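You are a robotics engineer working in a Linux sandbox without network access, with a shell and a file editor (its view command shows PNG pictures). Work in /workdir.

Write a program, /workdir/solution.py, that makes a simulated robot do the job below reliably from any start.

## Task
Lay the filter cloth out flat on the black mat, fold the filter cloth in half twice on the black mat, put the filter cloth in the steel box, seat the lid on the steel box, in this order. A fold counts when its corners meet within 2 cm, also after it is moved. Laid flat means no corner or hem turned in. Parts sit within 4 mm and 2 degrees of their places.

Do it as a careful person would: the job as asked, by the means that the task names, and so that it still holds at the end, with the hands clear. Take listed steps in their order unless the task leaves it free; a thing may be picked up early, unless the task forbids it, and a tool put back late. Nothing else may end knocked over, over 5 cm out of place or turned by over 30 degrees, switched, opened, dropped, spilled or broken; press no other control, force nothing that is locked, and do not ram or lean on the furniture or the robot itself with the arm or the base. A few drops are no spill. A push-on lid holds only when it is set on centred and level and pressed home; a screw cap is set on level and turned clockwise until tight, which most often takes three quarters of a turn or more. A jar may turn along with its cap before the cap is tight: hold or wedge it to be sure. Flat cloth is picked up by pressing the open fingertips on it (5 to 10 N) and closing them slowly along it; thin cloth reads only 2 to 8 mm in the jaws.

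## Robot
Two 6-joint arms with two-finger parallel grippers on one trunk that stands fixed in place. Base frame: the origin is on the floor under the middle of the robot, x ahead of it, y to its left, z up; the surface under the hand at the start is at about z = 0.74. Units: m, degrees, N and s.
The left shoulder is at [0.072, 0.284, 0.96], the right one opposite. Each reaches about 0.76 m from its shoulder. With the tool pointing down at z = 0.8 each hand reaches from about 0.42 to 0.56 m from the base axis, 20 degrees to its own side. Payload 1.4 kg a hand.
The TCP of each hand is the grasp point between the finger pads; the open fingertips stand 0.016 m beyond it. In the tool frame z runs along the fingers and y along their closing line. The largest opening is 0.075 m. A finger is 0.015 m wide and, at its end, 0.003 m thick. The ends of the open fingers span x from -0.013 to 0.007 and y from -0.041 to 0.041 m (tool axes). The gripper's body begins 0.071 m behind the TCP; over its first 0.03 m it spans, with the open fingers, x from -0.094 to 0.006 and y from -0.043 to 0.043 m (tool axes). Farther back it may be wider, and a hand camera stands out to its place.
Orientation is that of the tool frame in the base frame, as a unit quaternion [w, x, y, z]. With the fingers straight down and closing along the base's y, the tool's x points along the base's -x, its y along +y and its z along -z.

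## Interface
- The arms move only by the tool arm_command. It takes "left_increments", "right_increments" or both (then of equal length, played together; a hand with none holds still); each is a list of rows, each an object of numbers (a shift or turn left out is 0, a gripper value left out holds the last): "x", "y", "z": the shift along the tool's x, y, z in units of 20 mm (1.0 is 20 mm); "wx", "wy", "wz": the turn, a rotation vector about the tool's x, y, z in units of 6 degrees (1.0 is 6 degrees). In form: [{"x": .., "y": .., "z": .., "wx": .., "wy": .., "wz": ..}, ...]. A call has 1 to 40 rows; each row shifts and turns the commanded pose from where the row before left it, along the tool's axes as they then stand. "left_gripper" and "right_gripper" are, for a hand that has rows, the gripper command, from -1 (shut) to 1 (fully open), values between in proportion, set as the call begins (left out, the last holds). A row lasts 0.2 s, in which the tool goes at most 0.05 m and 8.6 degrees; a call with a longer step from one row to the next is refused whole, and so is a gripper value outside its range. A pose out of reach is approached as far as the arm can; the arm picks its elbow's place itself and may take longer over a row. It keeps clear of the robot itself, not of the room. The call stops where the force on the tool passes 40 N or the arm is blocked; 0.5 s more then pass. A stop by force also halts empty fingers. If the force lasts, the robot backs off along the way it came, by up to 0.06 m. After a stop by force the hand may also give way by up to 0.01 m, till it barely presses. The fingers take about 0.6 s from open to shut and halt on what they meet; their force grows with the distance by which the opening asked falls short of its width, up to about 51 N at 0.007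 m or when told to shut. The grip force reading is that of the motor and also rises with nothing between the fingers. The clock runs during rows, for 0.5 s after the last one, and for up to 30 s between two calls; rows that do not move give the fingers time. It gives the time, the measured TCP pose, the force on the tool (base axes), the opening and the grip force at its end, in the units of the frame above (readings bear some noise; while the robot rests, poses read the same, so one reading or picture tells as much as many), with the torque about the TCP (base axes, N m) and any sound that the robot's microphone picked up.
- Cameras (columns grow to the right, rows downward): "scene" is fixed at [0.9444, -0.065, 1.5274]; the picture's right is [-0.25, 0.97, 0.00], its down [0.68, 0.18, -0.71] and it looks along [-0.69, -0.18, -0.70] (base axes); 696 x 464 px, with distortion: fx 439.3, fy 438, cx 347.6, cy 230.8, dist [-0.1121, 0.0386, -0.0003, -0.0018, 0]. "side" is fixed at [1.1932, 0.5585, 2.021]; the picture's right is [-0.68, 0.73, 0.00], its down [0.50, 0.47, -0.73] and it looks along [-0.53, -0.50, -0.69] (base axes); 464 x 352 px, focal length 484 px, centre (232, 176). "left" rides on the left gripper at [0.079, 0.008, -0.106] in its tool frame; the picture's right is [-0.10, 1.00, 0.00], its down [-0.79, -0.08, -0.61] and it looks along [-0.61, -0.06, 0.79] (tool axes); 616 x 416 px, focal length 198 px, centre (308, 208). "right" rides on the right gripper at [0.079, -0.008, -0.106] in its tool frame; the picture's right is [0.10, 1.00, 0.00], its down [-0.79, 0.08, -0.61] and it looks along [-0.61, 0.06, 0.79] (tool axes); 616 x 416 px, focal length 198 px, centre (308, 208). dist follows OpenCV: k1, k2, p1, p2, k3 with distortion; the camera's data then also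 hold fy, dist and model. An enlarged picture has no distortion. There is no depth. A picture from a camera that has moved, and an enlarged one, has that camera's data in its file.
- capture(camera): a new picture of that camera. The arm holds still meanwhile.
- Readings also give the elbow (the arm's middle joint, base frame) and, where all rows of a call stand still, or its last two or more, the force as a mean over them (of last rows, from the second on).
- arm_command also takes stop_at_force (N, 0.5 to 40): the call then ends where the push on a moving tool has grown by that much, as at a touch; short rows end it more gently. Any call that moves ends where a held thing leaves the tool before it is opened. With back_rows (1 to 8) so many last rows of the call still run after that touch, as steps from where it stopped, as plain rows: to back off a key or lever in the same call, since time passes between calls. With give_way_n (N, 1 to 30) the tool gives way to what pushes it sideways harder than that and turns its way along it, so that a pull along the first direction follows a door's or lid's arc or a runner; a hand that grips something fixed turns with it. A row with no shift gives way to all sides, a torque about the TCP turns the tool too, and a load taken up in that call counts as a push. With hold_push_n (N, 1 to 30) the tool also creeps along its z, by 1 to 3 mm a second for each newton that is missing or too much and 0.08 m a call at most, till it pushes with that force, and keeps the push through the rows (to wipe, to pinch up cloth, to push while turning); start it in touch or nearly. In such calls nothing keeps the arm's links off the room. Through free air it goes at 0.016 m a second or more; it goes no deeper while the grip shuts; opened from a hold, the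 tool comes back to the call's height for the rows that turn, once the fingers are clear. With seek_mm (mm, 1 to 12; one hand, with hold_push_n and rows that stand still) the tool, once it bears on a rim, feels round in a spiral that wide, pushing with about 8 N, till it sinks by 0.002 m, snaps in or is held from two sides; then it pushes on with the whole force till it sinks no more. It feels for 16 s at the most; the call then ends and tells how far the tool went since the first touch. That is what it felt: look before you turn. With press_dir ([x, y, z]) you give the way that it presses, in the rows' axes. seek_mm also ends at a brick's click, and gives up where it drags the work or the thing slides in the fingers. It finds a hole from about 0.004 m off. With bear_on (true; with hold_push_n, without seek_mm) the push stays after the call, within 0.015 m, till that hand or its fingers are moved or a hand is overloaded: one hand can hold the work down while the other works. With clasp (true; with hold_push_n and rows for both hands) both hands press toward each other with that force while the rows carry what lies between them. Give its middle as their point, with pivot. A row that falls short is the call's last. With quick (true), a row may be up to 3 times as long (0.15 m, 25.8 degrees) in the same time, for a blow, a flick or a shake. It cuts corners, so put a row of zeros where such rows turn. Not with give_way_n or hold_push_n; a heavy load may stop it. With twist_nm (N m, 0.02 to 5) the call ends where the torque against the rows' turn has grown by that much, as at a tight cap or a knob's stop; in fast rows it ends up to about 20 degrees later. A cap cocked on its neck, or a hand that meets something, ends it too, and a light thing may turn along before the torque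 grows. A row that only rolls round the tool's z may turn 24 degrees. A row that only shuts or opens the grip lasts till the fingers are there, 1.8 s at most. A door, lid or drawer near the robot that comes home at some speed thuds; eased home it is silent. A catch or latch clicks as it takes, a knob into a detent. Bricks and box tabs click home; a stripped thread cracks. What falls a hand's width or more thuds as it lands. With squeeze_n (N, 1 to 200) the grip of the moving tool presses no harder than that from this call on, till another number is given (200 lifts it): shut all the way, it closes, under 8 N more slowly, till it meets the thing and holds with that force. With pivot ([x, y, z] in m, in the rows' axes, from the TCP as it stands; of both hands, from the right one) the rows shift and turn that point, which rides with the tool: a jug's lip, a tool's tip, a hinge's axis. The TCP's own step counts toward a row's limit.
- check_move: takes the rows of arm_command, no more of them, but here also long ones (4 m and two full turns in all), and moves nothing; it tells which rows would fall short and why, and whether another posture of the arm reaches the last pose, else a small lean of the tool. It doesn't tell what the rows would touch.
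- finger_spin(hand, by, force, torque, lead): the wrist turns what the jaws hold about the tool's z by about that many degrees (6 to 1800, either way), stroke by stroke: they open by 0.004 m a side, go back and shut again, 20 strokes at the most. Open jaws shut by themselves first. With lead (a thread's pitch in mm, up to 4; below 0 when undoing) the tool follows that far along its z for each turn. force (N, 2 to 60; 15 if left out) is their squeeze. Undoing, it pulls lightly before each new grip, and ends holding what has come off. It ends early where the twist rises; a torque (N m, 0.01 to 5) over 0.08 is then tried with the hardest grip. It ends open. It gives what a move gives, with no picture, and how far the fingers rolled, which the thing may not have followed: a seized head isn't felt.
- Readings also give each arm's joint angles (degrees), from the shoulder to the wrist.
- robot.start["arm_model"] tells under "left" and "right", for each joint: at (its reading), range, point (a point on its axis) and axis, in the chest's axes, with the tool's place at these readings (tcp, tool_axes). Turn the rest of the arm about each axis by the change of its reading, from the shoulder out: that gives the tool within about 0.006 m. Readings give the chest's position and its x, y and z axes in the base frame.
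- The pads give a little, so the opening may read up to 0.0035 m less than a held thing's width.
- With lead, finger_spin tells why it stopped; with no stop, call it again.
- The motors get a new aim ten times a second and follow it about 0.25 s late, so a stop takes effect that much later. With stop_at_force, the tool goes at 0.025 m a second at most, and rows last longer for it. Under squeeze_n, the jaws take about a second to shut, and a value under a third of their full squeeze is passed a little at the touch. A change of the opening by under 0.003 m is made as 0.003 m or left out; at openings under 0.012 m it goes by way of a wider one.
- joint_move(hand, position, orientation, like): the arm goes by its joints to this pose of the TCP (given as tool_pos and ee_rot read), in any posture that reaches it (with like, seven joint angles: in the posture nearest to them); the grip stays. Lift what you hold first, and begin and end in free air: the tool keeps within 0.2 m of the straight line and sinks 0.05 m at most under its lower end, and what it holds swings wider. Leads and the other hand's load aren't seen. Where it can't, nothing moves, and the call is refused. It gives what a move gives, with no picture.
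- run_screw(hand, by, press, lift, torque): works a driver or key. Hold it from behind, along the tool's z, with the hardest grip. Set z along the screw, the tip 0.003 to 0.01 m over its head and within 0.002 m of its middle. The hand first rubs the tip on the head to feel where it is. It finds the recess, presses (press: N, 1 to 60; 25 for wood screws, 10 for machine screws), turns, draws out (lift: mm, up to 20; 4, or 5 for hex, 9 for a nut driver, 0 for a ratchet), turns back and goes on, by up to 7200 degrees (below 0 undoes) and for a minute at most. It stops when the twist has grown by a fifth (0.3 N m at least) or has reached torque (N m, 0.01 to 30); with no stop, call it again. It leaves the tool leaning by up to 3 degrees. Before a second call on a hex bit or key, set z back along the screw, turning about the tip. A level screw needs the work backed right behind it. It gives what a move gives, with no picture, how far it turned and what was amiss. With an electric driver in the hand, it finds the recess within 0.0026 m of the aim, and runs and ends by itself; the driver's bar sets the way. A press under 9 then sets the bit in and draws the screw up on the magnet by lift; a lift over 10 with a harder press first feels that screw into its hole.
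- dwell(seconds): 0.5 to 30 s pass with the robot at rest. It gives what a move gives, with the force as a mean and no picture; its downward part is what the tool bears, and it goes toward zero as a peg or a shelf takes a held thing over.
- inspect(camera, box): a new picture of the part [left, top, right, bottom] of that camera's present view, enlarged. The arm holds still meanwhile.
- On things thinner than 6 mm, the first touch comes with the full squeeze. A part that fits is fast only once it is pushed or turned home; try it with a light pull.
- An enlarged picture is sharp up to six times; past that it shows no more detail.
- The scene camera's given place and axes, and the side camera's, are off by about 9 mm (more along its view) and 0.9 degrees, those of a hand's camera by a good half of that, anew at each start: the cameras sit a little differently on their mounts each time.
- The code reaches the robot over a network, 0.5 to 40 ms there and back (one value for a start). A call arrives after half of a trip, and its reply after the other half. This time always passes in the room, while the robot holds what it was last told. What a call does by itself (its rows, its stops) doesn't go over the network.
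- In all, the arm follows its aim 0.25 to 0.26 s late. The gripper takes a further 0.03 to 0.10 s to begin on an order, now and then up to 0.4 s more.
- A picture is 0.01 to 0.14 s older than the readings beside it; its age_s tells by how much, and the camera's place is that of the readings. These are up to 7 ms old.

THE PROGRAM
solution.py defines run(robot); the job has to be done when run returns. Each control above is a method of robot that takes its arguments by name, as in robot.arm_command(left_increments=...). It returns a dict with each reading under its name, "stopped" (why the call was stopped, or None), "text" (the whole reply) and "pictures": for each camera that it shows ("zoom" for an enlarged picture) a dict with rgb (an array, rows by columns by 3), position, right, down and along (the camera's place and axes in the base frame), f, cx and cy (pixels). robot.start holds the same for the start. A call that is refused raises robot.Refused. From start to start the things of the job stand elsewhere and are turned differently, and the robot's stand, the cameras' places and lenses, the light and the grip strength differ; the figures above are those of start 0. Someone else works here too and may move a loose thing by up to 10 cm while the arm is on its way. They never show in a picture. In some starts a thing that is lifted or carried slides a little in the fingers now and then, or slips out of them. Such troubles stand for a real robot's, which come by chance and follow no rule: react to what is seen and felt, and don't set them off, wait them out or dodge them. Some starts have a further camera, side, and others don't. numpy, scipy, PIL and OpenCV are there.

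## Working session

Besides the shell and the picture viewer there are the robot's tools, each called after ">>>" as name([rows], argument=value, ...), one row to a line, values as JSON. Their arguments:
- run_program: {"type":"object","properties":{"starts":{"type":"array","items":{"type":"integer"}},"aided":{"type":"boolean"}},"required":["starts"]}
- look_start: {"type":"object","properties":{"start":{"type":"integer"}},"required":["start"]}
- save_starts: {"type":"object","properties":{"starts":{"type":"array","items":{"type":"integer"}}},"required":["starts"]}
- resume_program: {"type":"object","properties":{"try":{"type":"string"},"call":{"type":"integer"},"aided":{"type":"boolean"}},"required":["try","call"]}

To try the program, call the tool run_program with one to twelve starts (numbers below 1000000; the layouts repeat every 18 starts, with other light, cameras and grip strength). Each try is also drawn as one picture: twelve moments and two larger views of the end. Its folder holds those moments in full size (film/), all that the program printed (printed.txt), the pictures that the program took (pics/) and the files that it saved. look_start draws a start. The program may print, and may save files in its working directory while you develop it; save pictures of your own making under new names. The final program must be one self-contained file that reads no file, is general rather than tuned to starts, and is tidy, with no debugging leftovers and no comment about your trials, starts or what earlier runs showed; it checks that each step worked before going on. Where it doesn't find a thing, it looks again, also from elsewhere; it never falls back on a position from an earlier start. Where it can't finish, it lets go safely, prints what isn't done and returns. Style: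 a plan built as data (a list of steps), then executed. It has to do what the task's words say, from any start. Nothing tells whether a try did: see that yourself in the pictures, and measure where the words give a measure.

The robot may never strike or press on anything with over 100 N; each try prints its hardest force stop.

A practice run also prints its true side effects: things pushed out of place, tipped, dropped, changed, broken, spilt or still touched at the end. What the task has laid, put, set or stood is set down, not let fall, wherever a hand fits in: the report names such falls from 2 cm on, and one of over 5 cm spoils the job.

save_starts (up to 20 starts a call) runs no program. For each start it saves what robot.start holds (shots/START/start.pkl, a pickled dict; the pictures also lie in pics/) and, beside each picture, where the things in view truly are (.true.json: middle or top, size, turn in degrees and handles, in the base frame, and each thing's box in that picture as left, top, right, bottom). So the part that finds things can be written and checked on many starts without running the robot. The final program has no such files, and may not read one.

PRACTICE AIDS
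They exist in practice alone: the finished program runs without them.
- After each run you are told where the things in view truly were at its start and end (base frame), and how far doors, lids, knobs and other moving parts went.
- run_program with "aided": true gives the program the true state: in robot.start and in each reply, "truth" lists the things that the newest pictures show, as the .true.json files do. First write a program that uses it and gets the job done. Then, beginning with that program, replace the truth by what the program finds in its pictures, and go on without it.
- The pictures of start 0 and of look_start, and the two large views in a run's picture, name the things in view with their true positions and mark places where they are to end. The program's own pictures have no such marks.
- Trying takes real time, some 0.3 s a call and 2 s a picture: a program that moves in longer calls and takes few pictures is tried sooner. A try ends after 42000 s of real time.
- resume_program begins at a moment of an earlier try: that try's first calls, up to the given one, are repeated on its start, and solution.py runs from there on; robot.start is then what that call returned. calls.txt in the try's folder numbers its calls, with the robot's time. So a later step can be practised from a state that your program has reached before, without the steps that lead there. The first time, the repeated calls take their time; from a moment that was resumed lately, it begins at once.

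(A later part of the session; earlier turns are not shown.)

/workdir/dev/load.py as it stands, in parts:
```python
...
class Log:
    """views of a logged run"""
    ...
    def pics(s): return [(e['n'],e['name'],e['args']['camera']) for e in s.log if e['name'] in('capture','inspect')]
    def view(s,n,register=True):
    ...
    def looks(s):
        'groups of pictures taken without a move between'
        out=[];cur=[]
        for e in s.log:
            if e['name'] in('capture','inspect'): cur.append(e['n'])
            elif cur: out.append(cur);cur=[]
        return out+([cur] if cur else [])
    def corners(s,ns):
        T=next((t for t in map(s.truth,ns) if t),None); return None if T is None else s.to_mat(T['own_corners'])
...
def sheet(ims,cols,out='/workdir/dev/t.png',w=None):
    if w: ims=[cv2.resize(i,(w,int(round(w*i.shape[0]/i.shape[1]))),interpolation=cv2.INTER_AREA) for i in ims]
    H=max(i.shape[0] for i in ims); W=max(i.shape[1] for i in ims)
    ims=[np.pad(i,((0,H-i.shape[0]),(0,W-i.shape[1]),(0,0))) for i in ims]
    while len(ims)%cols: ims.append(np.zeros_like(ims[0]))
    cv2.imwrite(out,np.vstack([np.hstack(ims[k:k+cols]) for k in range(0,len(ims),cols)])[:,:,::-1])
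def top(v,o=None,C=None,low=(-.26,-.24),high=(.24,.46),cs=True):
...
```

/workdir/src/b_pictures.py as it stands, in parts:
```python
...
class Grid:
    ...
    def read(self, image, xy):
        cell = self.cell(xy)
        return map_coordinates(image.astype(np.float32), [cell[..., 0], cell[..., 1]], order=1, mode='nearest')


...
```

```bash
cd /workdir; cat src/f_cloth_vision.py dev/harness.py dev/xl.py dev/x5.py dev/load.py dev/build.py dev/tile.py dev/an18.py
```

```text
# ---------------------------------------------------------------- seeing the cloth

TABLE_GRID = Grid((-0.30, -0.47), (0.37, 0.50), 0.001)


def disc(radius):
    return cv2.getStructuringElement(cv2.MORPH_ELLIPSE, (2 * radius + 1,) * 2)


def largest_patch(mask):
    """The outline of the mask's largest patch as (row, column) cells, and the patch with its holes filled."""
    outlines = cv2.findContours(np.uint8(mask), cv2.RETR_EXTERNAL, cv2.CHAIN_APPROX_NONE)[0]
    filled = np.zeros(mask.shape, np.uint8)
    if not outlines:
        return np.zeros((0, 2)), filled > 0
    outline = max(outlines, key=cv2.contourArea)
    return outline[:, 0, ::-1], cv2.drawContours(filled, [outline], 0, 1, -1) > 0


def table_pixels(view):
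    """Where the view shows the table top or what lies on it."""
    rows, columns = view.rgb.shape[:2]
    pixels = np.stack(np.meshgrid(np.arange(2, columns, 4), np.arange(2, rows, 4)), -1)
    xy = view.on_plane(pixels)[..., :2]
    on_table = (xy @ SIDE_NORMALS[:, :2].T < TABLE_SIDES + [-0.005, 0.03, 0.03, 0]).all(-1)
    return cv2.resize(np.uint8(on_table), (columns, rows), interpolation=cv2.INTER_NEAREST) > 0


def cloth_pixels(view):
    """Where the view shows the cloth: bright, and of a hue that no blend of wood and grey has."""
    logs = np.log(cv2.GaussianBlur(view.rgb.astype(np.float32), (0, 0), 2.0) + 4)
    tint = logs[..., :2] - logs[..., 1:] - view.white
    hue, light = tint[..., 1] - 1.47 * tint[..., 0], view.logs[..., 1]
    usable = table_pixels(view) & (view.rgb[..., 2] < 246)
    plain = usable & (hue < 0.055)
    if plain.sum() > 2000:
        hue = hue - np.median(hue[plain])
    hued = usable & (hue > 0.045) & (tint[..., 1] > 0.08) & ((view.rgb[..., 0] < 248) | (tint[..., 1] < 0.25))
    sure = cv2.erode(np.uint8(hued), disc(4)) > 0
    if sure.sum() < 30:
        return np.zeros(light.shape, bool)
    level = np.percentile(light[sure], 60)
    dark = plain & (light < level - 0.5) & view.grey() & ~view.hidden
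    floor = np.median(light[dark]) + 0.2 if dark.sum() > 2000 else level - 0.7
    core = cv2.morphologyEx(np.uint8(hued & (light > floor)), cv2.MORPH_OPEN, disc(2))
    rim = ((cv2.dilate(core, disc(3)) > 0) & (light > np.maximum(cv2.dilate(light, disc(3)) - 0.42, floor))
           & (view.tint()[..., 0] < 0.14) & (tint[..., 1] > 0.09))
    mask = np.uint8(rim | (cv2.erode(core, disc(3)) > 0))
    return cv2.medianBlur(cv2.morphologyEx(mask, cv2.MORPH_CLOSE, disc(2)), 3) > 0


class Outline:
    """The cloth's outline on the mat's plane, as points a millimetre apart, counter-clockwise."""

    def __init__(self, mask):
        cells, self.mask = largest_patch(mask)
        self.area = self.mask.sum() * TABLE_GRID.step ** 2
        self.points = np.zeros((0, 2))
        if self.area > 5e-4:
            xy = gaussian_filter1d(TABLE_GRID.place(cells), 1.0, axis=0, mode='wrap')
            xy = xy if cv2.contourArea(np.float32(xy), True) > 0 else xy[::-1]
            along = np.r_[0, np.cumsum(norm(np.diff(xy, axis=0), axis=1))]
            self.points = np.stack([np.interp(np.arange(0, along[-1], 0.001), along, c) for c in xy.T], 1)
            self.middle = TABLE_GRID.place(np.argwhere(self.mask).mean(0))

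    def corners(self, arm=22):
        """The pointed places of the outline."""
        count = len(self.points)
        if count < 4 * arm:
            return []
        ahead, behind = (unit(np.roll(self.points, -k, 0) - self.points) for k in (arm, -arm))
        angles = np.arctan2((left_of(ahead) * behind).sum(1), (ahead * behind).sum(1)) % (2 * np.pi)
        peaks = np.flatnonzero((angles == minimum_filter1d(angles, arm, mode='wrap')) & (angles < rad(135)))
        return [Corner(np.roll(self.points, -k, 0)) for k in peaks]

    def nearest(self, xy):
        return int(norm(self.points - xy, axis=1).argmin())

    def bulge(self, start, end):
        """How far the outline strays from the straight line between two of its places, the shorter way round."""
        first, last = sorted((self.nearest(start), self.nearest(end)))
        arc = min(self.points[first:last + 1], np.vstack([self.points[last:], self.points[:first + 1]]), key=len)
        return np.abs((arc - start) @ left_of(unit(end - start))).max()

    def quad(self, ahead):
        """The corners near-left, far-left, far-right and near-right of a four-cornered outline, else None."""
        corners = self.corners()
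        if len(corners) < 4:
            return None
        ways = [a * ahead + b * left_of(ahead) for a, b in ((-1, 1), (1, 1), (1, -1), (-1, -1))]
        quad = [max(corners, key=lambda corner: corner.xy @ way) for way in ways]
        return quad if len(set(quad)) == 4 else None


class Corner:
    """A pointed place of an outline that starts there: its apex, its sides and how square it is."""

    def __init__(self, points):
        self.sides, self.runs, anchors, wobble = [], [], [], 0
        for stretch in (points[1:], points[:0:-1]):
            near = stretch[4:32]
            anchor, way = near.mean(0), np.linalg.svd(near - near.mean(0))[2][0]
            way = way * np.sign(way @ (near[-1] - near[0]))
            wobble = max(wobble, np.abs((near - anchor) @ left_of(way)).max())
            astray = np.abs((stretch - anchor) @ left_of(way)) > 0.003 + 0.12 * (stretch - anchor) @ way * (
                np.arange(len(stretch)) > 18)
            self.runs.append(0.001 * (4 + np.argmax(astray[4:])))
            self.sides.append(way)
            anchors.append(anchor)
        steps = np.linalg.lstsq(np.transpose([self.sides[0], -self.sides[1]]), anchors[1] - anchors[0], rcond=None)[0]
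        crossing = anchors[0] + steps[0] * self.sides[0]
        self.blunt = norm(points - crossing, axis=1).min()
        self.xy = crossing if self.blunt < 0.004 else points[0]
        self.inward = unit(self.sides[0] + self.sides[1])
        self.angle = np.arccos(np.clip(self.sides[0] @ self.sides[1], -1, 1))
        self.doubt = (((self.angle - np.pi / 2) / rad(12)) ** 2 + (max(self.blunt - 0.001, 0) / 0.0015) ** 2
                      + (wobble / 0.0015) ** 2)


def cloth_outline(views):
    """The outline of what some view shows as cloth and no view shows as bare."""
    cloth, bare = False, False
    for view in views:
        shown = np.uint8(TABLE_GRID.draw(view, cloth_pixels(view), MAT_Z + 0.001) > 0.5)
        filled = largest_patch(cv2.morphologyEx(shown, cv2.MORPH_CLOSE, disc(9)))[1]
        cloth, bare = cloth | filled, bare | (TABLE_GRID.draw(view, ~view.hidden, MAT_Z + 0.001) > 0.9) & ~filled
    return Outline(cv2.morphologyEx(np.uint8(cloth & ~bare), cv2.MORPH_OPEN, disc(1)))


# ================= dev harness
import pickle, time, base64, zlib
np.set_printoptions(precision=3, suppress=True, linewidth=200)
def pack(sv):
    d = dict(sv.__dict__); d['fixed'] = {k: {**v, 'rgb': v['rgb'].shape} for k, v in d['fixed'].items()}
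    return pickle.dumps(d)
def unpack(b):
    sv = Survey.__new__(Survey); sv.__dict__.update(pickle.loads(b))
    sv.fixed = {k: {**v, 'rgb': np.zeros(v['rgb'], np.uint8)} for k, v in sv.fixed.items()}
    return sv
class Spy:
    def __init__(s, robot, n=0):
        s.robot, s.start, s.Refused, s.n, s.log, s.rig, s.extra, s.truth, s.t = robot, robot.start, robot.Refused, n, [], None, None, robot.start.get('truth'), 0
        s.states = {}
    def __getattr__(s, name):
        f = getattr(s.robot, name)
        def g(**k):
            if s.rig is not None:
                s.states[s.n] = dict(survey=pack(s.rig.survey), hands=[dict(aim=s.aims[i], goal=h.goal, load=s.loads[i], opening=h.opening) for i, h in enumerate(s.rig.hands)])
            r = f(**k); s.n += 1; s.t = r.get('time_s', s.t)
            if s.rig is not None: s.aims = [h.aim.copy() for h in s.rig.hands]; s.loads = [h.load.copy() for h in s.rig.hands]
            if r.get('truth'): s.truth = r['truth']
            s.log.append(dict(n=s.n, name=name, args=k, reply=dict(r), x=None if s.rig is None else s.rig.survey.x.copy(), aims=getattr(s, 'aims', None)))
            if name == 'arm_command':
                odd = [l for l in r['text'].split('\n') if not l.startswith(('left_', 'right_', 'chest', 'time_s', 'truth')) and 'joints allow' not in l]
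                if odd: note('!!', ' '.join(odd)[:130])
            return r
        return g
    def attach(s, rig):
        s.rig = rig; s.aims = [h.aim.copy() for h in rig.hands]; s.loads = [h.load.copy() for h in rig.hands]
    def thing(s, name):
        return next((t for t in s.truth if t['name'] == name), None)
    def save(s):
        if s.rig is not None:
            s.states[s.n] = dict(survey=pack(s.rig.survey), hands=[dict(aim=h.aim, goal=h.goal, load=h.load, opening=h.opening) for h in s.rig.hands])
        for e in s.log:
            for p in e['reply'].get('pictures', {}).values():
                if not isinstance(p['rgb'], bytes): p['rgb'] = cv2.imencode('.jpg', p['rgb'][:, :, ::-1], [cv2.IMWRITE_JPEG_QUALITY, 97, cv2.IMWRITE_JPEG_SAMPLING_FACTOR, cv2.IMWRITE_JPEG_SAMPLING_FACTOR_444])[1].tobytes()
        pickle.dump(dict(log=s.log, states=s.states, start=s.start, extra=dict(mat=s.mat, more=s.extra)), open('log.pkl', 'wb'))
def dev_rig(robot):
    if RESUME is None:
        spy = Spy(robot); survey = start_survey(spy); rig = Rig(spy, survey); spy.attach(rig)
        spy.mat = spy.thing('black mat') if spy.truth else None
        return spy, rig, False
    n, st, start = pickle.loads(zlib.decompress(base64.b64decode(RESUME)))
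    spy = Spy(robot, n); survey = unpack(st['survey'])
    spy.start = {**start, **{k: v for k, v in robot.start.items()}}; spy.mat = start.get('mat')
    rig = Rig(spy, survey)
    for h, d in zip(rig.hands, st['hands']): h.__dict__.update(d)
    spy.attach(rig)
    return spy, rig, True
def to_mat(spy, p):
    m = spy.mat; p = np.array(p, float)
    return (p - [m['top'][0], m['top'][1], 0]) @ about_z(rad(m['yaw'] + 90))
SPY = []
def note(*a):
    with open('notes.txt', 'a') as f: print(f'[{SPY[0].n} {SPY[0].t:.0f}s]' if SPY else '', *[(x * 1e3).round().astype(int).tolist() if isinstance(x, np.ndarray) else f'{x:.3f}' if isinstance(x, float) else x for x in a], file=f)
def say(spy, *a): note(*a)
def stage(tag):
    spy = SPY[0]; T = next((t for e in spy.log[::-1][:8] for t in e['reply'].get('truth') or [] if t['name'] == 'filter cloth'), None)
    note('==', tag, *([] if T is None else ['open', T['lies_open'], 'top', T['top_z'], to_mat(spy, T['own_corners']) - [0, 0, MAT_Z]]))
def run(robot):
    spy, rig, resumed = dev_rig(robot); SPY[:] = [spy]
    try: experiment(spy, rig, resumed)
    except Exception:
        import traceback; print(traceback.format_exc()[-300:]); note(traceback.format_exc())
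    spy.save()
def show(spy,h,tag): say(spy,tag,h.name,'tip',(h.tip*1e3).round(),'err',((h.tip-h.pose(h.goal)[0])*1e3).round(),'F',h.force.round(),'w',h.width)
def reach_axes(h,tip,facing=None,least=0,room=rad(4),level=True):
    way=h.outward(tip)
    for tilt in rad(np.arange(least,95,2)):
        for f in ([way] if facing is None else [way+wrap(facing-way,np.pi)]):
            A=grip_axes(f,tilt,None if level else way)
            if joint_room(h.joints(tip,A))>room: return A
    return None
def corners(spy,rig):
    for cam in('right','left','scene','side'):
        spy.capture(camera=cam)
        if spy.thing('filter cloth'): break
    return to_mat(spy,spy.thing('filter cloth')['own_corners'])
def park(rig,hands):
    rig.swing({h:(at((-.2,.36 if h.name=='left' else -.36),.27),grip_axes(-.6 if h.name=='left' else .6,rad(15))) for h in hands})
def relook(spy,rig,h,xy):
    v=rig.look(h.name); cs=cloth_outline(v).corners()
    cs=[c for c in cs if norm(c.xy-xy)<.03]
    return (min(cs,key=lambda c:norm(c.xy-xy)) if cs else None),v
def snap(spy,rig,h,m=.05):
    v=View.__new__(View)
    return spy.inspect(camera=h.name,box=[228,130,388,238])
def press(spy,rig,jobs,force=7):
    def low(A): return 0.007*abs(A[2,0])
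    rig.line({h:[(at(xy,.02),A)] for h,(xy,A,o) in jobs.items()},openings={h:j[2] for h,j in jobs.items()},rows=3)
    rig.line({h:[(at(xy,.001+low(A)),A)] for h,(xy,A,o) in jobs.items()},speed=.04)
    rig.play({h:[h.goal]*2 for h in jobs},loads={h:h.bearing(-force*UP) for h in jobs})
def experiment(spy,rig,resumed):
    box=to_mat(spy,spy.thing('steel box')['centre'])[:2]
    learn_arms(rig); site=choose_site(rig)
    o=spread_cloth(rig,site,4); o=fold_far_to_near(rig,site,o); o=fold_left_to_right(rig,site,o); box_cloth(rig,site,o,box)
import sys,pickle,json,time,glob
for f in sorted(glob.glob('/workdir/src/[a-y]_*.py')): exec(compile(open(f).read(),f,'exec'))
np.set_printoptions(precision=3,suppress=True,linewidth=200)
class Log:
    """views of a logged run"""
    def __init__(s,name):
        s.D=pickle.load(open(f'/workdir/runs/{name}/log.pkl','rb')); s.log=s.D['log']; s.by={e['n']:e for e in s.log}
    def survey(s,n):
        k=min(k for k in s.D['states'] if k>=n); sv=Survey.__new__(Survey); sv.__dict__.update(pickle.loads(s.D['states'][k]['survey'])); sv.fixed={k:{**v,'rgb':np.zeros(v['rgb'],np.uint8)} for k,v in getattr(sv,'fixed',{}).items()}; return sv
    def pics(s): return [(e['n'],e['name'],e['args']['camera']) for e in s.log if e['name'] in('capture','inspect')]
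    def view(s,n,register=True):
        e=s.by[n]; cam=e['args']['camera']; p=dict(next(iter(e['reply']['pictures'].values())))
        p['rgb']=cv2.imdecode(np.frombuffer(p['rgb'],np.uint8),1)[:,:,::-1]
        sv=s.survey(n); v=sv.view(cam,p)
        if cam in HANDS and register:
            if e['name']=='capture': v.registered=sv.register(v)
            else:
                m=max(k for k,nm,c in s.pics() if k<n and nm=='capture' and c==cam); w=s.view(m); v.place,v.axes=w.place,w.axes
        v.hidden=s.rig(n,sv).hidden(v)
        return v
    def rig(s,n,sv=None):
        st=dict(s.D['start'])
        for e in s.log:
            if e['n']<=n: st.update({k:v for k,v in e['reply'].items() if k.startswith(('left_','right_'))})
        r=type('R',(),dict(start=st)); return Rig(r,sv or s.survey(n))
    def looks(s):
        'groups of pictures taken without a move between'
        out=[];cur=[]
        for e in s.log:
            if e['name'] in('capture','inspect'): cur.append(e['n'])
            elif cur: out.append(cur);cur=[]
        return out+([cur] if cur else [])
    def corners(s,ns):
        T=next((t for t in map(s.truth,ns) if t),None); return None if T is None else s.to_mat(T['own_corners'])
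    def truth(s,n,name='filter cloth'):
        T=s.by[n]['reply'].get('truth') or []; return next((t for t in T if t['name']==name),None)
    def to_mat(s,p):
        m=s.D['extra']['mat'] if s.D.get('extra') else next(t for t in s.D['start']['truth'] if t['name']=='black mat')
        return (np.array(p,float)-[m['top'][0],m['top'][1],0])@about_z(rad(m['yaw']+90))
def sheet(ims,cols,out='/workdir/dev/t.png',w=None):
    if w: ims=[cv2.resize(i,(w,int(round(w*i.shape[0]/i.shape[1]))),interpolation=cv2.INTER_AREA) for i in ims]
    H=max(i.shape[0] for i in ims); W=max(i.shape[1] for i in ims)
    ims=[np.pad(i,((0,H-i.shape[0]),(0,W-i.shape[1]),(0,0))) for i in ims]
    while len(ims)%cols: ims.append(np.zeros_like(ims[0]))
    cv2.imwrite(out,np.vstack([np.hstack(ims[k:k+cols]) for k in range(0,len(ims),cols)])[:,:,::-1])
def top(v,o=None,C=None,low=(-.26,-.24),high=(.24,.46),cs=True):
    g=TABLE_GRID; im=np.ascontiguousarray(g.draw(v,v.rgb,MAT_Z+.001).astype(np.uint8))
    P=lambda p:tuple(int(round(k)) for k in g.cell(p)[::-1])
    if o is not None and len(o.points):
        cv2.polylines(im,[np.int32(np.round(g.cell(o.points)[:,::-1]))],True,(0,255,0),1)
        for c in (o.corners() if cs else []):
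            cv2.line(im,P(c.xy),P(c.xy+.02*c.inward),(0,255,255),1); cv2.putText(im,f'{c.doubt:.0f}',P(c.xy-.015*c.inward),0,.45,(255,255,0) if c.doubt<4 else (0,200,255))
    if C is not None:
        for i,p in enumerate(C): cv2.circle(im,P(p),4,(255,0,0),1)
    a,b=g.cell(low).astype(int),g.cell(high).astype(int)
    return np.ascontiguousarray(im[a[0]:b[0],a[1]:b[1]])
# build.py exp.py [run_dir call]  -> dev solution ; build.py final -> final solution
import sys,glob,pickle,base64,zlib
src=''.join(open(f).read() for f in sorted(glob.glob('/workdir/src/[a-y]_*.py')))
if sys.argv[1]=='final':
    out=''.join(l for l in (src+open('/workdir/src/z_run.py').read()).splitlines(True) if not l.lstrip().startswith(('note(','stage(')))
else:
    res=None
    if len(sys.argv)>2:
        D=pickle.load(open(f'/workdir/runs/{sys.argv[2]}/log.pkl','rb'));n=int(sys.argv[3])
        st={k:v for k,v in D['start'].items() if k not in('pictures','text')}
        for e in D['log']:
            if e['n']<=n: st.update({k:v for k,v in e['reply'].items() if k not in('pictures','text')})
        if 'mat' not in st: st['mat']=next((t for t in D['start'].get('truth',[]) if t['name']=='black mat'),None)
        res=base64.b64encode(zlib.compress(pickle.dumps((n,D['states'][n],st)))).decode()
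    out=src+open('/workdir/dev/harness.py').read()+f'RESUME={res!r}\n'+open('/workdir/dev/xl.py').read()+open(sys.argv[1]).read()
compile(out,'s','exec');open('/workdir/solution.py','w').write(out)
import sys,cv2,numpy as np
# usage: tile.py out cols width files...
out,cols,w=sys.argv[1],int(sys.argv[2]),int(sys.argv[3]); fs=sys.argv[4:]
ims=[]
for f in fs:
    im=cv2.imread(f); h=int(round(w*im.shape[0]/im.shape[1])); im=cv2.resize(im,(w,h),interpolation=cv2.INTER_AREA if w<im.shape[1] else cv2.INTER_CUBIC)
    cv2.putText(im,f.split('/')[-1][:-4],(4,14),0,0.45,(0,255,255),1); ims.append(im)
H=max(i.shape[0] for i in ims)
ims=[np.pad(i,((0,H-i.shape[0]),(0,0),(0,0))) for i in ims]
while len(ims)%cols: ims.append(np.zeros_like(ims[0]))
cv2.imwrite(out,np.vstack([np.hstack(ims[k:k+cols]) for k in range(0,len(ims),cols)]))
exec(open('/workdir/dev/load.py').read())
ims=[]
for run in sys.argv[1:]:
    G=Log(run)
    for ns in G.looks():
        if len(ns)<4: continue
        vs=[G.view(n) for n in ns[:4]]; o=cloth_outline(vs)
        for v in vs:
            v.rgb=v.rgb.copy(); v.rgb[v.hidden]=v.rgb[v.hidden]//2+np.uint8([60,0,0])
            ims.append(top(v,o,G.corners(ns),low=(-.26,-.24),high=(.2,.44)))
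sheet(ims[:16],4,w=490)
```

```bash
cd /workdir; for s in 1 3 4 6; do echo "=== $s"; cut -c1-260 runs/008_start$s/notes.txt; done
```

```text
=== 1
[19 14s] == area 0.0252 [([-153, 165], 15), ([-77, 131], 1), ([-22, 279], 21), ([-10, 320], 8), ([-45, 345], 6), ([-88, 343], 1), ([-215, 297], 0)] open 0.280 top 0.804 [[-46, 344, 0], [-75, 186, 1], [-76, 129, 1], [-198, 278, -1]]
[24 22s] press left [-78. 130.] in 113 face 23 tilt 0 z-1.1 along 3 lean 1.7 F12 |
[26 26s]   widths [17]
[37 40s] == area 0.0317 [([-50, -22], 2), ([36, -24], 3), ([134, 25], 5), ([-151, 236], 12)] open 0.350 top 0.780 [[85, 68, 4], [-49, -25, 1], [-154, 252, 21], [-18, -24, 10]]
[37 40s] hem cost 6.068
[43 49s] press left [-152.  236.] in -35 face 55 tilt 0 z-3.9 along -1 lean 1.3 F13 | press right [-50. -23.] in 63 face -27 tilt 0 z0.6 along -4 lean 0.7 F14 |
[45 53s]   widths [25, 22]
[48 59s] taut 0.265 facings [54, 90, 45] [-29, -90, -45]
[51 64s] laid [-135, 164, 751] [-137, -95, 749]
[62 70s] == area 0.0817 [([-148, -98], 11), ([170, -108], 2), ([101, 189], 0), ([-151, 179], 28)] open 0.790 top 0.764 [[169, -109, 4], [-146, -101, 1], [-170, 181, 7], [100, 190, 1]]
[62 70s] quad [[-151, 179], [101, 189], [170, -108], [-148, -98]] sides [252, 305, 318, 277] bulge [48, 19, 14, 7] blunt [6, 2, 3, 0] angle [45, 85, 89, 130]
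[62 70s] hem cost 1.334
[68 78s] press left [ 99. 190.] in -115 face -25 tilt 4 z-2.4 along -2 lean 1.5 F11 | press right [ 170. -107.] in 137 face 47 tilt 16 z0.3 along 2 lean 1.5 F13 |
[70 82s]   widths [22, 20]
[73 89s] taut 0.294 facings [-26, -90, -135] [44, 90, 135]
[76 94s] laid [-136, 178, 750] [-138, -109, 748]
[87 101s] == area 0.0974 [([-152, -117], 1), ([157, -107], 10), ([136, 199], 2), ([92, 199], 9), ([-154, 176], 16)] open 0.940 top 0.768 [[-152, -119, 6], [159, -98, 10], [135, 209, 13], [-143, 186, 9]]
[87 101s] quad [[-154, 176], [136, 199], [157, -107], [-152, -117]] sides [291, 307, 309, 293] bulge [25, 17, 9, 5] blunt [1, 1, 2, 1] angle [135, 101, 119, 101]
[87 101s] hem cost 3.675
[93 109s] press left [141. 202.] in -130 face -40 tilt 12 z-1.6 along 2 lean 1.6 F10 | press right [164. -97.] in 124 face 34 tilt 14 z0.1 along -2 lean 1.0 F13 |
[95 114s]   widths [20, 28]
[98 121s] taut 0.279 facings [-40, -90, -135] [32, 90, 135]
[101 126s] laid [-137, 169, 747] [-138, -98, 749]
[112 132s] == area 0.0967 [([-149, -93], 10), ([141, -139], 1), ([155, 171], 7), ([-157, 176], 6)] open 0.930 top 0.770 [[140, -139, 1], [-142, -102, 20], [-159, 187, 3], [150, 168, 1]]
[112 132s] quad [[-157, 176], [155, 171], [141, -139], [-149, -93]] sides [313, 310, 294, 269] bulge [16, 4, 18, 7] blunt [1, 3, 2, 0] angle [110, 113, 97, 126]
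[112 132s] hem cost 2.387
[118 140s] press left [162. 157.] in -141 face -51 tilt 20 z-0.5 along -2 lean 1.4 F10 | press right [ 141. -138.] in 135 face 45 tilt 6 z-0.9 along 1 lean 1.5 F11 |
[120 145s]   widths [22, 20]
[123 151s] taut 0.273 facings [-50, -90, -135] [43, 90, 135]
[126 156s] laid [-135, 168, 748] [-137, -97, 748]
[137 167s] == area 0.0949 [([145, -98], 16), ([142, 203], 3), ([-133, 206], 1)] open 0.920 top 0.763 [[-150, -97, 21], [138, -107, 11], [140, 208, 7], [-130, 182, 14]]
[137 167s] Traceback (most recent call last):
  File "solution.py", line 1301, in run
    try: experiment(spy, rig, resumed)
         ~~~~~~~~~~^^^^^^^^^^^^^^^^^^^
  File "solution.py", line 1336, in experiment
    o=spread_cloth(rig,site,4); o=fold_far_to_near(rig,site,o); o=fold_left_to_right(rig,site,o); box_cloth(rig,site,o,box)
  File "solution.py", line 1167, in spread_cloth
    raise Failed('the cloth does not lie flat')
<run_path>.Failed: the cloth does not lie flat

=== 3
[19 14s] == area 0.0237 [([-155, 192], 14), ([-82, 167], 1), ([-46, 233], 36), ([-44, 363], 151), ([-53, 369], 13), ([-132, 367], 2), ([-173, 340], 11), ([-216, 265], 9)] open 0.270 top 0.803 [[-60, 370, 1], [-39, 224, 0], [-82, 163, 1], [-156, 293, 2]]
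[24 22s] press left [-81. 165.] in 120 face 30 tilt 0 z-1.4 along 2 lean 1.8 F13 |
[26 26s]   widths [20]
[37 42s] == area 0.0253 [([-189, 197], 17), ([-115, -20], 5), ([13, 15], 30), ([60, 21], 6), ([68, 46], 30), ([17, 63], 14), ([-211, 248], 419607)] open 0.320 top 0.795 [[10, 65, 4], [-113, -26, 1], [-210, 261, 12], [-38, 9, 1]]
[37 42s] quad [[-211, 248], [68, 46], [60, 21], [-115, -20]] sides [345, 26, 180, 285] bulge [46, 3, 17, 21] blunt [973, 8, 3, 1] angle [1, 72, 89, 93]
[37 42s] hem cost 7.002
[43 51s] press left [-215.  239.] in -21 face 69 tilt 0 z-3.4 along -10 lean -0.2 F14 | press right [-114.  -24.] in 62 face -28 tilt 0 z-0.8 along -4 lean 0.7 F12 |
[45 55s]   widths [20, 20]
[49 64s] taut 0.304 facings [70, 90, 45] [-27, -90, -45]
[52 68s] laid [-186, 180, 751] [-190, -113, 748]
[63 75s] == area 0.0979 [([-208, -114], 6), ([113, -115], 2), ([90, 197], 0), ([-206, 181], 2)] open 0.950 top 0.766 [[113, -118, 5], [-203, -119, 1], [-219, 185, 24], [90, 198, 1]]
[63 75s] quad [[-206, 181], [90, 197], [113, -115], [-208, -114]] sides [297, 313, 321, 295] bulge [5, 7, 11, 9] blunt [2, 1, 3, 2] angle [103, 90, 93, 102]
[69 84s] press left [ 92. 198.] in -137 face -47 tilt 24 z0.4 along 2 lean 1.3 F12 | press right [ 115. -116.] in 140 face 50 tilt 28 z0.9 along -0 lean 1.3 F12 |
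[71 88s]   widths [23, 20]
[73 95s] folded [-193, 163, 753] [-193, -97, 753] for [-193, 164] [-193, -98] [-134, 135]
[84 106s] == area 0.0453 [([-197, -117], 6), ([-65, -118], 4), ([-70, 196], 0), ([-212, 191], 3)] open 0.460 top 0.776 [[-182, -93, 34], [-195, -121, 1], [-214, 192, 3], [-184, 168, 27]]
[89 114s] press left [-141.  197.] in -88 face 2 tilt 0 z-1.8 along -0 lean 2.4 F11 |
[91 118s]   widths [23]
[92 122s] folded [-130, -96, 756] for [-131, -96] [0]
[103 130s] == area 0.0247 [([-236, -78], 2), ([-196, -117], 6), ([-82, -122], 5), ([-71, 33], 1), ([-206, 57], 3)] open 0.270 top 0.785 [[-230, -73, 20], [-195, -121, 1], [-247, -43, 7], [-195, -59, 3]]
[105 133s] Traceback (most recent call last):
  File "solution.py", line 1301, in run
    try: experiment(spy, rig, resumed)
         ~~~~~~~~~~^^^^^^^^^^^^^^^^^^^
  File "solution.py", line 1336, in experiment
    o=spread_cloth(rig,site,4); o=fold_far_to_near(rig,site,o); o=fold_left_to_right(rig,site,o); box_cloth(rig,site,o,box)
                                                                                                  ~~~~~~~~~^^^^^^^^^^^^^^^^
  File "solution.py", line 1221, in box_cloth
    raise Failed('the folded cloth cannot be taken')
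<run_path>.Failed: the folded cloth cannot be taken

=== 4
[19 14s] == area 0.0260 [([-151, 191], 6), ([-73, 180], 2), ([-54, 237], 18), ([-34, 292], 25), ([-13, 332], 26), ([-54, 370], 13), ([-129, 375], 6), ([-194, 357], 4)] open 0.270 top 0.800 [[-61, 370, 0], [-53, 223, 7], [-73, 179, 1], [-173, 321, -1]]
[24 23s] press left [-74. 179.] in 133 face -137 tilt 0 z-3.2 along 2 lean 1.9 F11 |
[26 27s]   widths [20]
[37 44s] == area 0.0315 [([-146, 66], 20), ([-74, -42], 7), ([24, -47], 8), ([67, 24], 3), ([-209, 236], 219)] open 0.350 top 0.782 [[-14, 14, 1], [-13, 29, 5], [-226, 227, 18], [-36, 54, 1]]
[37 44s] quad [[-209, 236], [67, 24], [24, -47], [-74, -42]] sides [348, 82, 99, 309] bulge [10, 6, 12, 20] blunt [21, 3, 0, 1] angle [22, 96, 120, 122]
[37 44s] hem cost 7.066
[43 53s] press left [-217.  241.] in -37 face 53 tilt 0 z-3.5 along -4 lean 0.8 F12 | press right [-90. -39.] in 34 face 124 tilt 0 z-1.3 along -4 lean 1.0 F11 |
[45 57s]   widths [18, 25]
[49 65s] taut 0.339 facings [53, 90, 45] [124, 90, 135]
[52 70s] laid [-186, 197, 749] [-189, -129, 750]
[63 77s] == area 0.0813 [([-203, -145], 12), ([-18, -198], 5), ([92, 73], 0), ([-200, 193], 46)] open 0.790 top 0.760 [[-17, -213, -1], [92, 72, 2], [-202, 194, 4], [-117, -101, 2]]
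[63 77s] quad [[-200, 193], [92, 73], [-18, -198], [-203, -145]] sides [315, 292, 193, 337] bulge [3, 3, 17, 7] blunt [9, 2, 1, 1] angle [59, 95, 116, 129]
[63 77s] hem cost 2.543
[73 85s] == area 0.0814 [([-204, -145], 11), ([-18, -198], 5), ([92, 73], 0), ([-201, 191], 94)] open 0.790 top 0.760 [[-17, -213, -1], [92, 72, 2], [-202, 194, 4], [-117, -101, 2]]
[73 85s] quad [[-201, 191], [92, 73], [-18, -198], [-204, -145]] sides [316, 292, 194, 336] bulge [5, 2, 17, 8] blunt [14, 1, 1, 1] angle [49, 95, 116, 127]
[73 85s] hem cost 2.535
[83 92s] == area 0.0814 [([-203, -145], 11), ([-18, -198], 5), ([92, 73], 0), ([-201, 193], 57)] open 0.790 top 0.760 [[-17, -213, -1], [92, 72, 2], [-202, 194, 4], [-117, -101, 2]]
[83 92s] quad [[-201, 193], [92, 73], [-18, -198], [-203, -145]] sides [316, 292, 193, 337] bulge [4, 3, 17, 7] blunt [11, 2, 2, 0] angle [54, 95, 116, 129]
[83 92s] hem cost 2.528
[93 100s] == area 0.0813 [([-203, -146], 11), ([-18, -198], 5), ([92, 73], 0), ([-200, 192], 65)] open 0.790 top 0.760 [[-17, -213, -1], [92, 72, 2], [-202, 194, 4], [-117, -101, 2]]
[93 100s] quad [[-200, 192], [92, 73], [-18, -198], [-203, -146]] sides [316, 292, 193, 338] bulge [4, 3, 17, 7] blunt [11, 2, 1, 1] angle [54, 95, 117, 129]
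[93 100s] Traceback (most recent call last):
  File "solution.py", line 1301, in run
    try: experiment(spy, rig, resumed)
         ~~~~~~~~~~^^^^^^^^^^^^^^^^^^^
  File "solution.py", line 1336, in experiment
    o=spread_cloth(rig,site,4); o=fold_far_to_near(rig,site,o); o=fold_left_to_right(rig,site,o); box_cloth(rig,site,o,box)
  File "solution.py", line 1167, in spread_cloth
    raise Failed('the cloth does not lie flat')
<run_path>.Failed: the cloth does not lie flat

=== 6
[19 14s] == area 0.0264 [([-134, 157], 5), ([-54, 136], 0), ([-23, 203], 9), ([-6, 252], 11), ([20, 300], 4), ([-18, 334], 2), ([-93, 347], 11), ([-168, 326], 1)] open 0.290 top 0.803 [[-18, 334, 1], [-19, 203, 1], [-54, 132, 1], [-167, 325, -1]]
[24 21s] press left [-55. 133.] in 120 face 30 tilt 0 z-2.6 along 3 lean 2.0 F12 |
[26 25s]   widths [19]
[37 40s] == area 0.0356 [([-118, 228], 6), ([-18, -22], 3), ([80, -80], 8), ([-97, 237], 5)] open 0.400 top 0.765 [[127, -63, 1], [-16, -23, 1], [-130, 254, 22], [-11, -10, 1]]
[37 40s] quad [[-118, 228], [-97, 237], [80, -80], [-18, -22]] sides [23, 364, 114, 269] bulge [1, 56, 32, 10] blunt [1, 2, 1, 3] angle [85, 105, 123, 87]
[37 40s] hem cost 4.810
[43 49s] press left [-127.  217.] in -21 face 69 tilt 0 z-0.9 along -6 lean 0.2 F16 | press right [-20. -23.] in 65 face 155 tilt 0 z-1.3 along -3 lean 0.9 F12 |
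[45 54s]   widths [24, 20]
[48 61s] taut 0.280 facings [70, 90, 45] [155, 90, 135]
[51 66s] laid [-123, 171, 749] [-124, -103, 747]
[62 73s] == area 0.0774 [([-145, -104], 8), ([162, -88], 2), ([90, 184], 2), ([-127, 168], 2)] open 0.760 top 0.769 [[161, -93, 10], [-138, -111, 1], [-97, 191, 25], [94, 172, 1]]
[62 73s] quad [[-127, 168], [90, 184], [162, -88], [-145, -104]] sides [218, 282, 307, 272] bulge [18, 20, 17, 15] blunt [2, 1, 2, 4] angle [88, 85, 97, 100]
[62 73s] hem cost 2.361
[68 81s] press left [ 94. 181.] in -99 face -9 tilt 0 z-4.6 along -1 lean 1.1 F11 | press right [161. -78.] in 143 face 53 tilt 22 z1.6 along 1 lean 1.2 F12 |
[70 86s] !! stopped in row 3 (right hand): the held thing left the tool; the commanded pose is now the measured one
[70 86s]   widths [24, 0]
[75 91s] press right [163. -77.] in 143 face 53 tilt 22 z-3.9 along -0 lean 1.3 F8 |
[77 96s]   widths [18]
[80 102s] taut 0.237 facings [-7, -90, -135] [51, 90, 135]
[83 107s] !! left hand out of reach, approached as far as the arm can: row 20 (row 20: the arm would meet the other arm; short by 0.02 m and 0.
[83 107s] laid [-108, 147, 758] [-125, -78, 746]
[94 114s] == area 0.0929 [([-136, -100], 1), ([178, -93], 20), ([140, 221], 27), ([-127, 144], 10)] open 0.890 top 0.780 [[-137, -104, 1], [180, -93, 11], [141, 222, -1], [-64, 150, 3]]
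[94 114s] quad [[-127, 144], [140, 221], [178, -93], [-136, -100]] sides [278, 316, 314, 245] bulge [42, 18, 10, 2] blunt [0, 8, 7, 1] angle [128, 58, 94, 98]
[94 114s] hem cost 4.472
[95 118s] !! right hand out of reach, approached as far as the arm can: row 15 (row 15: the arm would meet the other arm; short by 0.008 m and 
[100 123s] press left [-137. -107.] in 55 face -35 tilt 0 z1.0 along 20 lean 1.6 F7 | press right [184. -90.] in 148 face 58 tilt 26 z-0.3 along 24 lean 3.2 F8 |
[102 131s] !! left hand out of reach, approached as far as the arm can: row 3 (row 3: the arm would meet the other arm; short by 0.017 m and 2.0
[102 131s]   widths [0, 0]
[108 137s] press left [-135.  -97.] in 55 face -35 tilt 0 z-1.2 along 27 lean 1.4 F9 | press right [178. -95.] in 148 face 58 tilt 24 z-1.4 along 24 lean 2.9 F6 |
[110 145s]   widths [0, 19]
[111 146s] !! left hand out of reach, approached as far as the arm can: row 1 (row 1: the arm would meet the other arm; short by 0.017 m and 1.0
[116 151s] !! left hand out of reach, approached as far as the arm can: row 2 (row 2: the arm would meet the other arm; short by 0.013 m and 0.0
[122 151s] == area 0.0875 [([-103, -118], 0), ([163, -110], 12), ([153, 212], 8), ([125, 205], 10), ([-126, 127], 11)] open 0.850 top 0.781 [[-103, -121, 1], [169, -106, 11], [151, 211, 1], [-61, 141, 3]]
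[122 151s] quad [[-126, 127], [153, 212], [163, -110], [-103, -118]] sides [291, 322, 266, 247] bulge [49, 17, 11, 4] blunt [0, 3, 6, 0] angle [129, 73, 91, 94]
[122 151s] hem cost 5.787
[122 151s] Traceback (most recent call last):
  File "solution.py", line 1301, in run
    try: experiment(spy, rig, resumed)
         ~~~~~~~~~~^^^^^^^^^^^^^^^^^^^
  File "solution.py", line 1336, in experiment
    o=spread_cloth(rig,site,4); o=fold_far_to_near(rig,site,o); o=fold_left_to_right(rig,site,o); box_cloth(rig,site,o,box)
  File "solution.py", line 1165, in spread_cloth
    elif take(rig, scoops):
         ~~~~^^^^^^^^^^^^^
  File "solution.py", line 976, in take
    rig.line({s.hand: [s.hover()] for s in scoops}, speed=0.25, openings=dict.fromkeys(hands, SCOOP_OPENING))
    ~~~~~~~~^^^^^^^^^^^^^^^^^^^^^^^^^^^^^^^^^^^^^^^^^^^^^^^^^^^^^^^^^^^^^^^^^^^^^^^^^^^^^^^^^^^^^^^^^^^^^^^^^
  File "solution.py", line 639, in line
    return self.play(paths, **extras)
           ~~~~~~~~~^^^^^^^^^^^^^^^^^
  File "solution.py", line 620, in play
    if self.command(**arguments)['stopped']:
       ~~~~~~~~~~~~^^^^^^^^^^^^^
  File "solution.py", line 595, in command
    reply = self.robot.arm_command(**arguments)
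  File "solution.py", line 1257, in g
    r = f(**k); s.n += 1; s.t = r.get('time_s', s.t)
           ~~~~~~~~~~~~^^
Refused: row 7 steps farther than a row can; nothing moved
```

```bash
cd /workdir; cat > dev/sh.py <<'E'
# sh.py run cols width n1 n2 ... : raw pictures of these calls
exec(open('/workdir/dev/load.py').read())
G=Log(sys.argv[1]); cols,w=int(sys.argv[2]),int(sys.argv[3]); ims=[]
if len(sys.argv)==4: print(G.pics()); sys.exit()
for n in map(int,sys.argv[4:]):
    p=next(iter(G.by[n]['reply']['pictures'].values())); im=cv2.imdecode(np.frombuffer(p['rgb'],np.uint8),1)[:,:,::-1].copy()
    cv2.putText(im,f"{n} {G.by[n]['args']['camera']}",(4,16),0,.6,(0,255,255),2); ims.append(im)
sheet(ims,cols,w=w)
E
python3 dev/sh.py 008_start3 1 1; python3 dev/sh.py 008_start3 3 620 50 51 53 54 58 59 74 75 79 80 81 83
```

```text
[(2, 'capture', 'left'), (3, 'capture', 'right'), (5, 'capture', 'left'), (6, 'capture', 'right'), (8, 'capture', 'left'), (9, 'capture', 'right'), (11, 'capture', 'left'), (12, 'capture', 'right'), (14, 'inspect', 'scene'), (15, 'inspect', 'side'), (16, 'capture', 'left'), (17, 'inspect', 'left'), (18, 'capture', 'right'), (19, 'inspect', 'right'), (21, 'capture', 'left'), (32, 'inspect', 'scene'), (33, 'inspect', 'side'), (34, 'capture', 'left'), (35, 'inspect', 'left'), (36, 'capture', 'right'), (37, 'inspect', 'right'), (39, 'capture', 'left'), (40, 'capture', 'right'), (50, 'inspect', 'scene'), (51, 'inspect', 'side'), (53, 'inspect', 'scene'), (54, 'inspect', 'side'), (58, 'inspect', 'scene'), (59, 'inspect', 'side'), (60, 'capture', 'left'), (61, 'inspect', 'left'), (62, 'capture', 'right'), (63, 'inspect', 'right'), (65, 'capture', 'left'), (66, 'capture', 'right'), (74, 'inspect', 'scene'), (75, 'inspect', 'side'), (79, 'inspect', 'scene'),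 (80, 'inspect', 'side'), (81, 'capture', 'left'), (82, 'inspect', 'left'), (83, 'capture', 'right'), (84, 'inspect', 'right'), (86, 'capture', 'left'), (93, 'inspect', 'scene'), (94, 'inspect', 'side'), (98, 'inspect', 'scene'), (99, 'inspect', 'side'), (100, 'capture', 'left'), (101, 'inspect', 'left'), (102, 'capture', 'right'), (103, 'inspect', 'right'), (105, 'capture', 'right')]
```

View /workdir/dev/t.png

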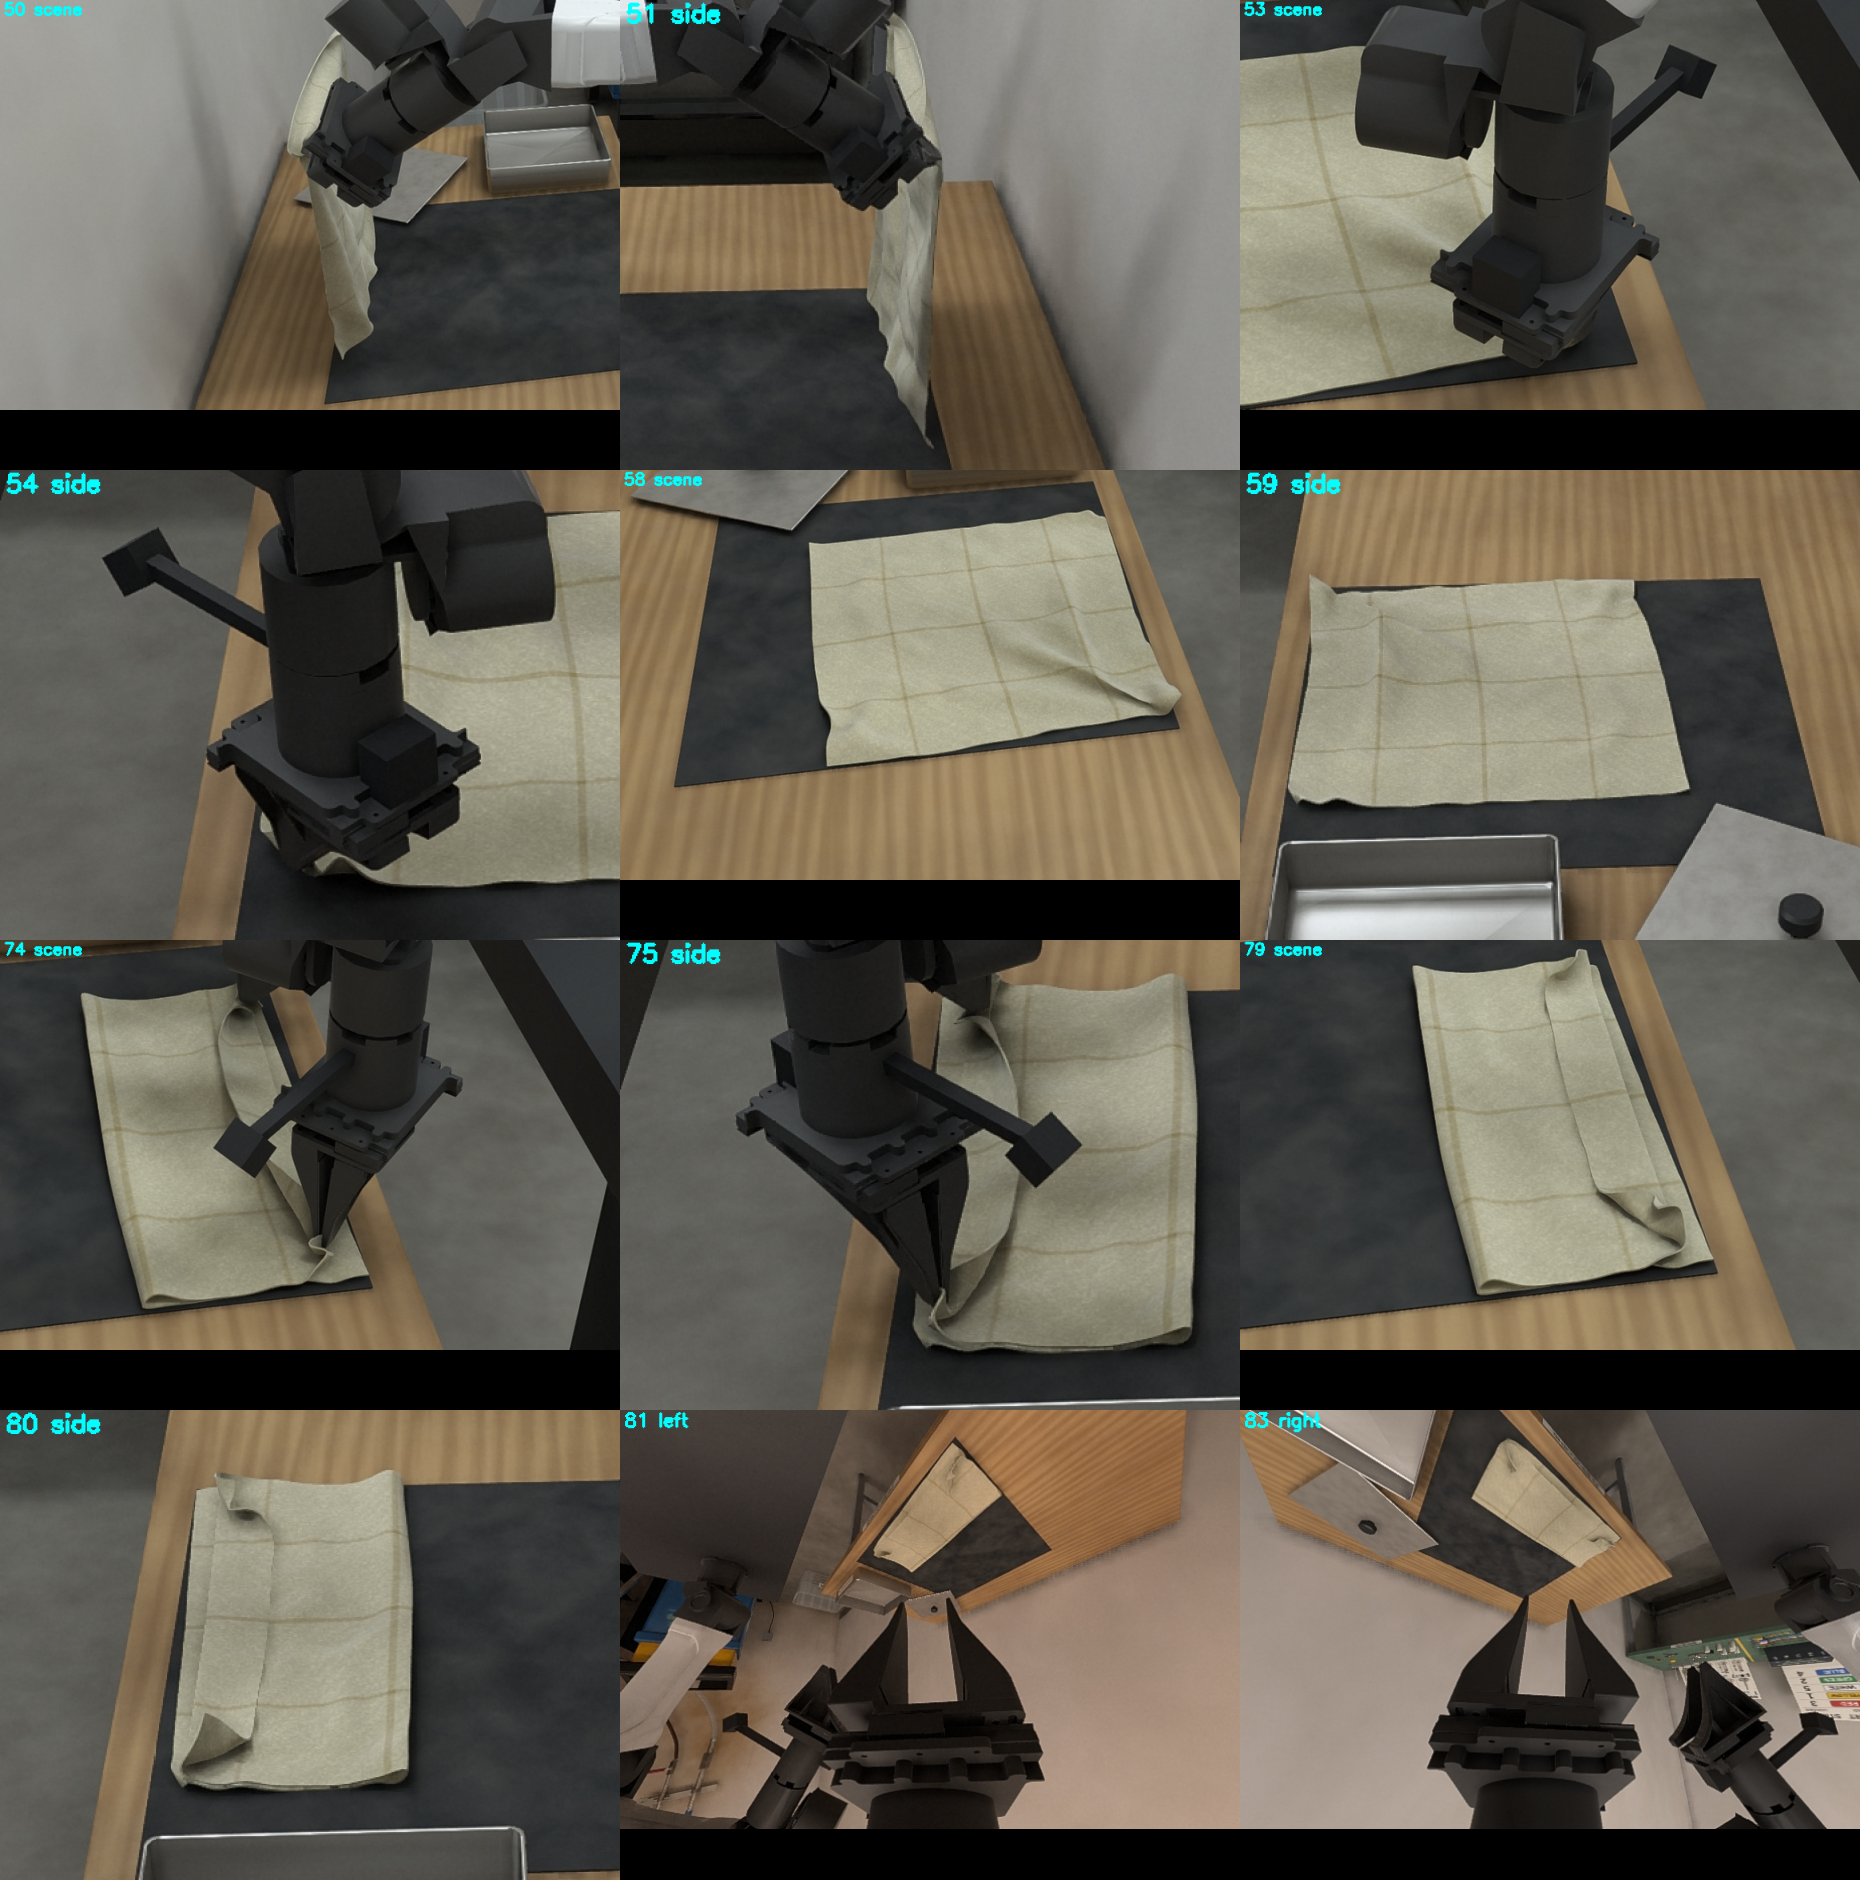

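```bash
cd /workdir; cat > dev/an20.py <<'E'
# an20.py camidx cols width run... : one camera of every look_round
exec(open('/workdir/dev/load.py').read())
k,cols,w=map(int,sys.argv[1:4]); ims=[]
for run in sys.argv[4:]:
    G=Log(run); L=[ns for ns in G.looks() if len(ns)>=5][2:]
    for ns in L[:cols]:
        v=G.view(ns[k]); im=top(v,None,G.corners(ns),low=(-.25,-.2),high=(.22,.27)); cv2.putText(im,f'{run[4:]} {ns[k]}',(4,16),0,.6,(0,255,255),2); ims.append(im)
    while len(ims)%cols: ims.append(np.zeros_like(ims[0]))
sheet(ims,cols,w=w)
E
python3 dev/an20.py 1 4 400 008_start1 008_start2 008_start11 008_start12 008_start17
```

```text
(no output)
```

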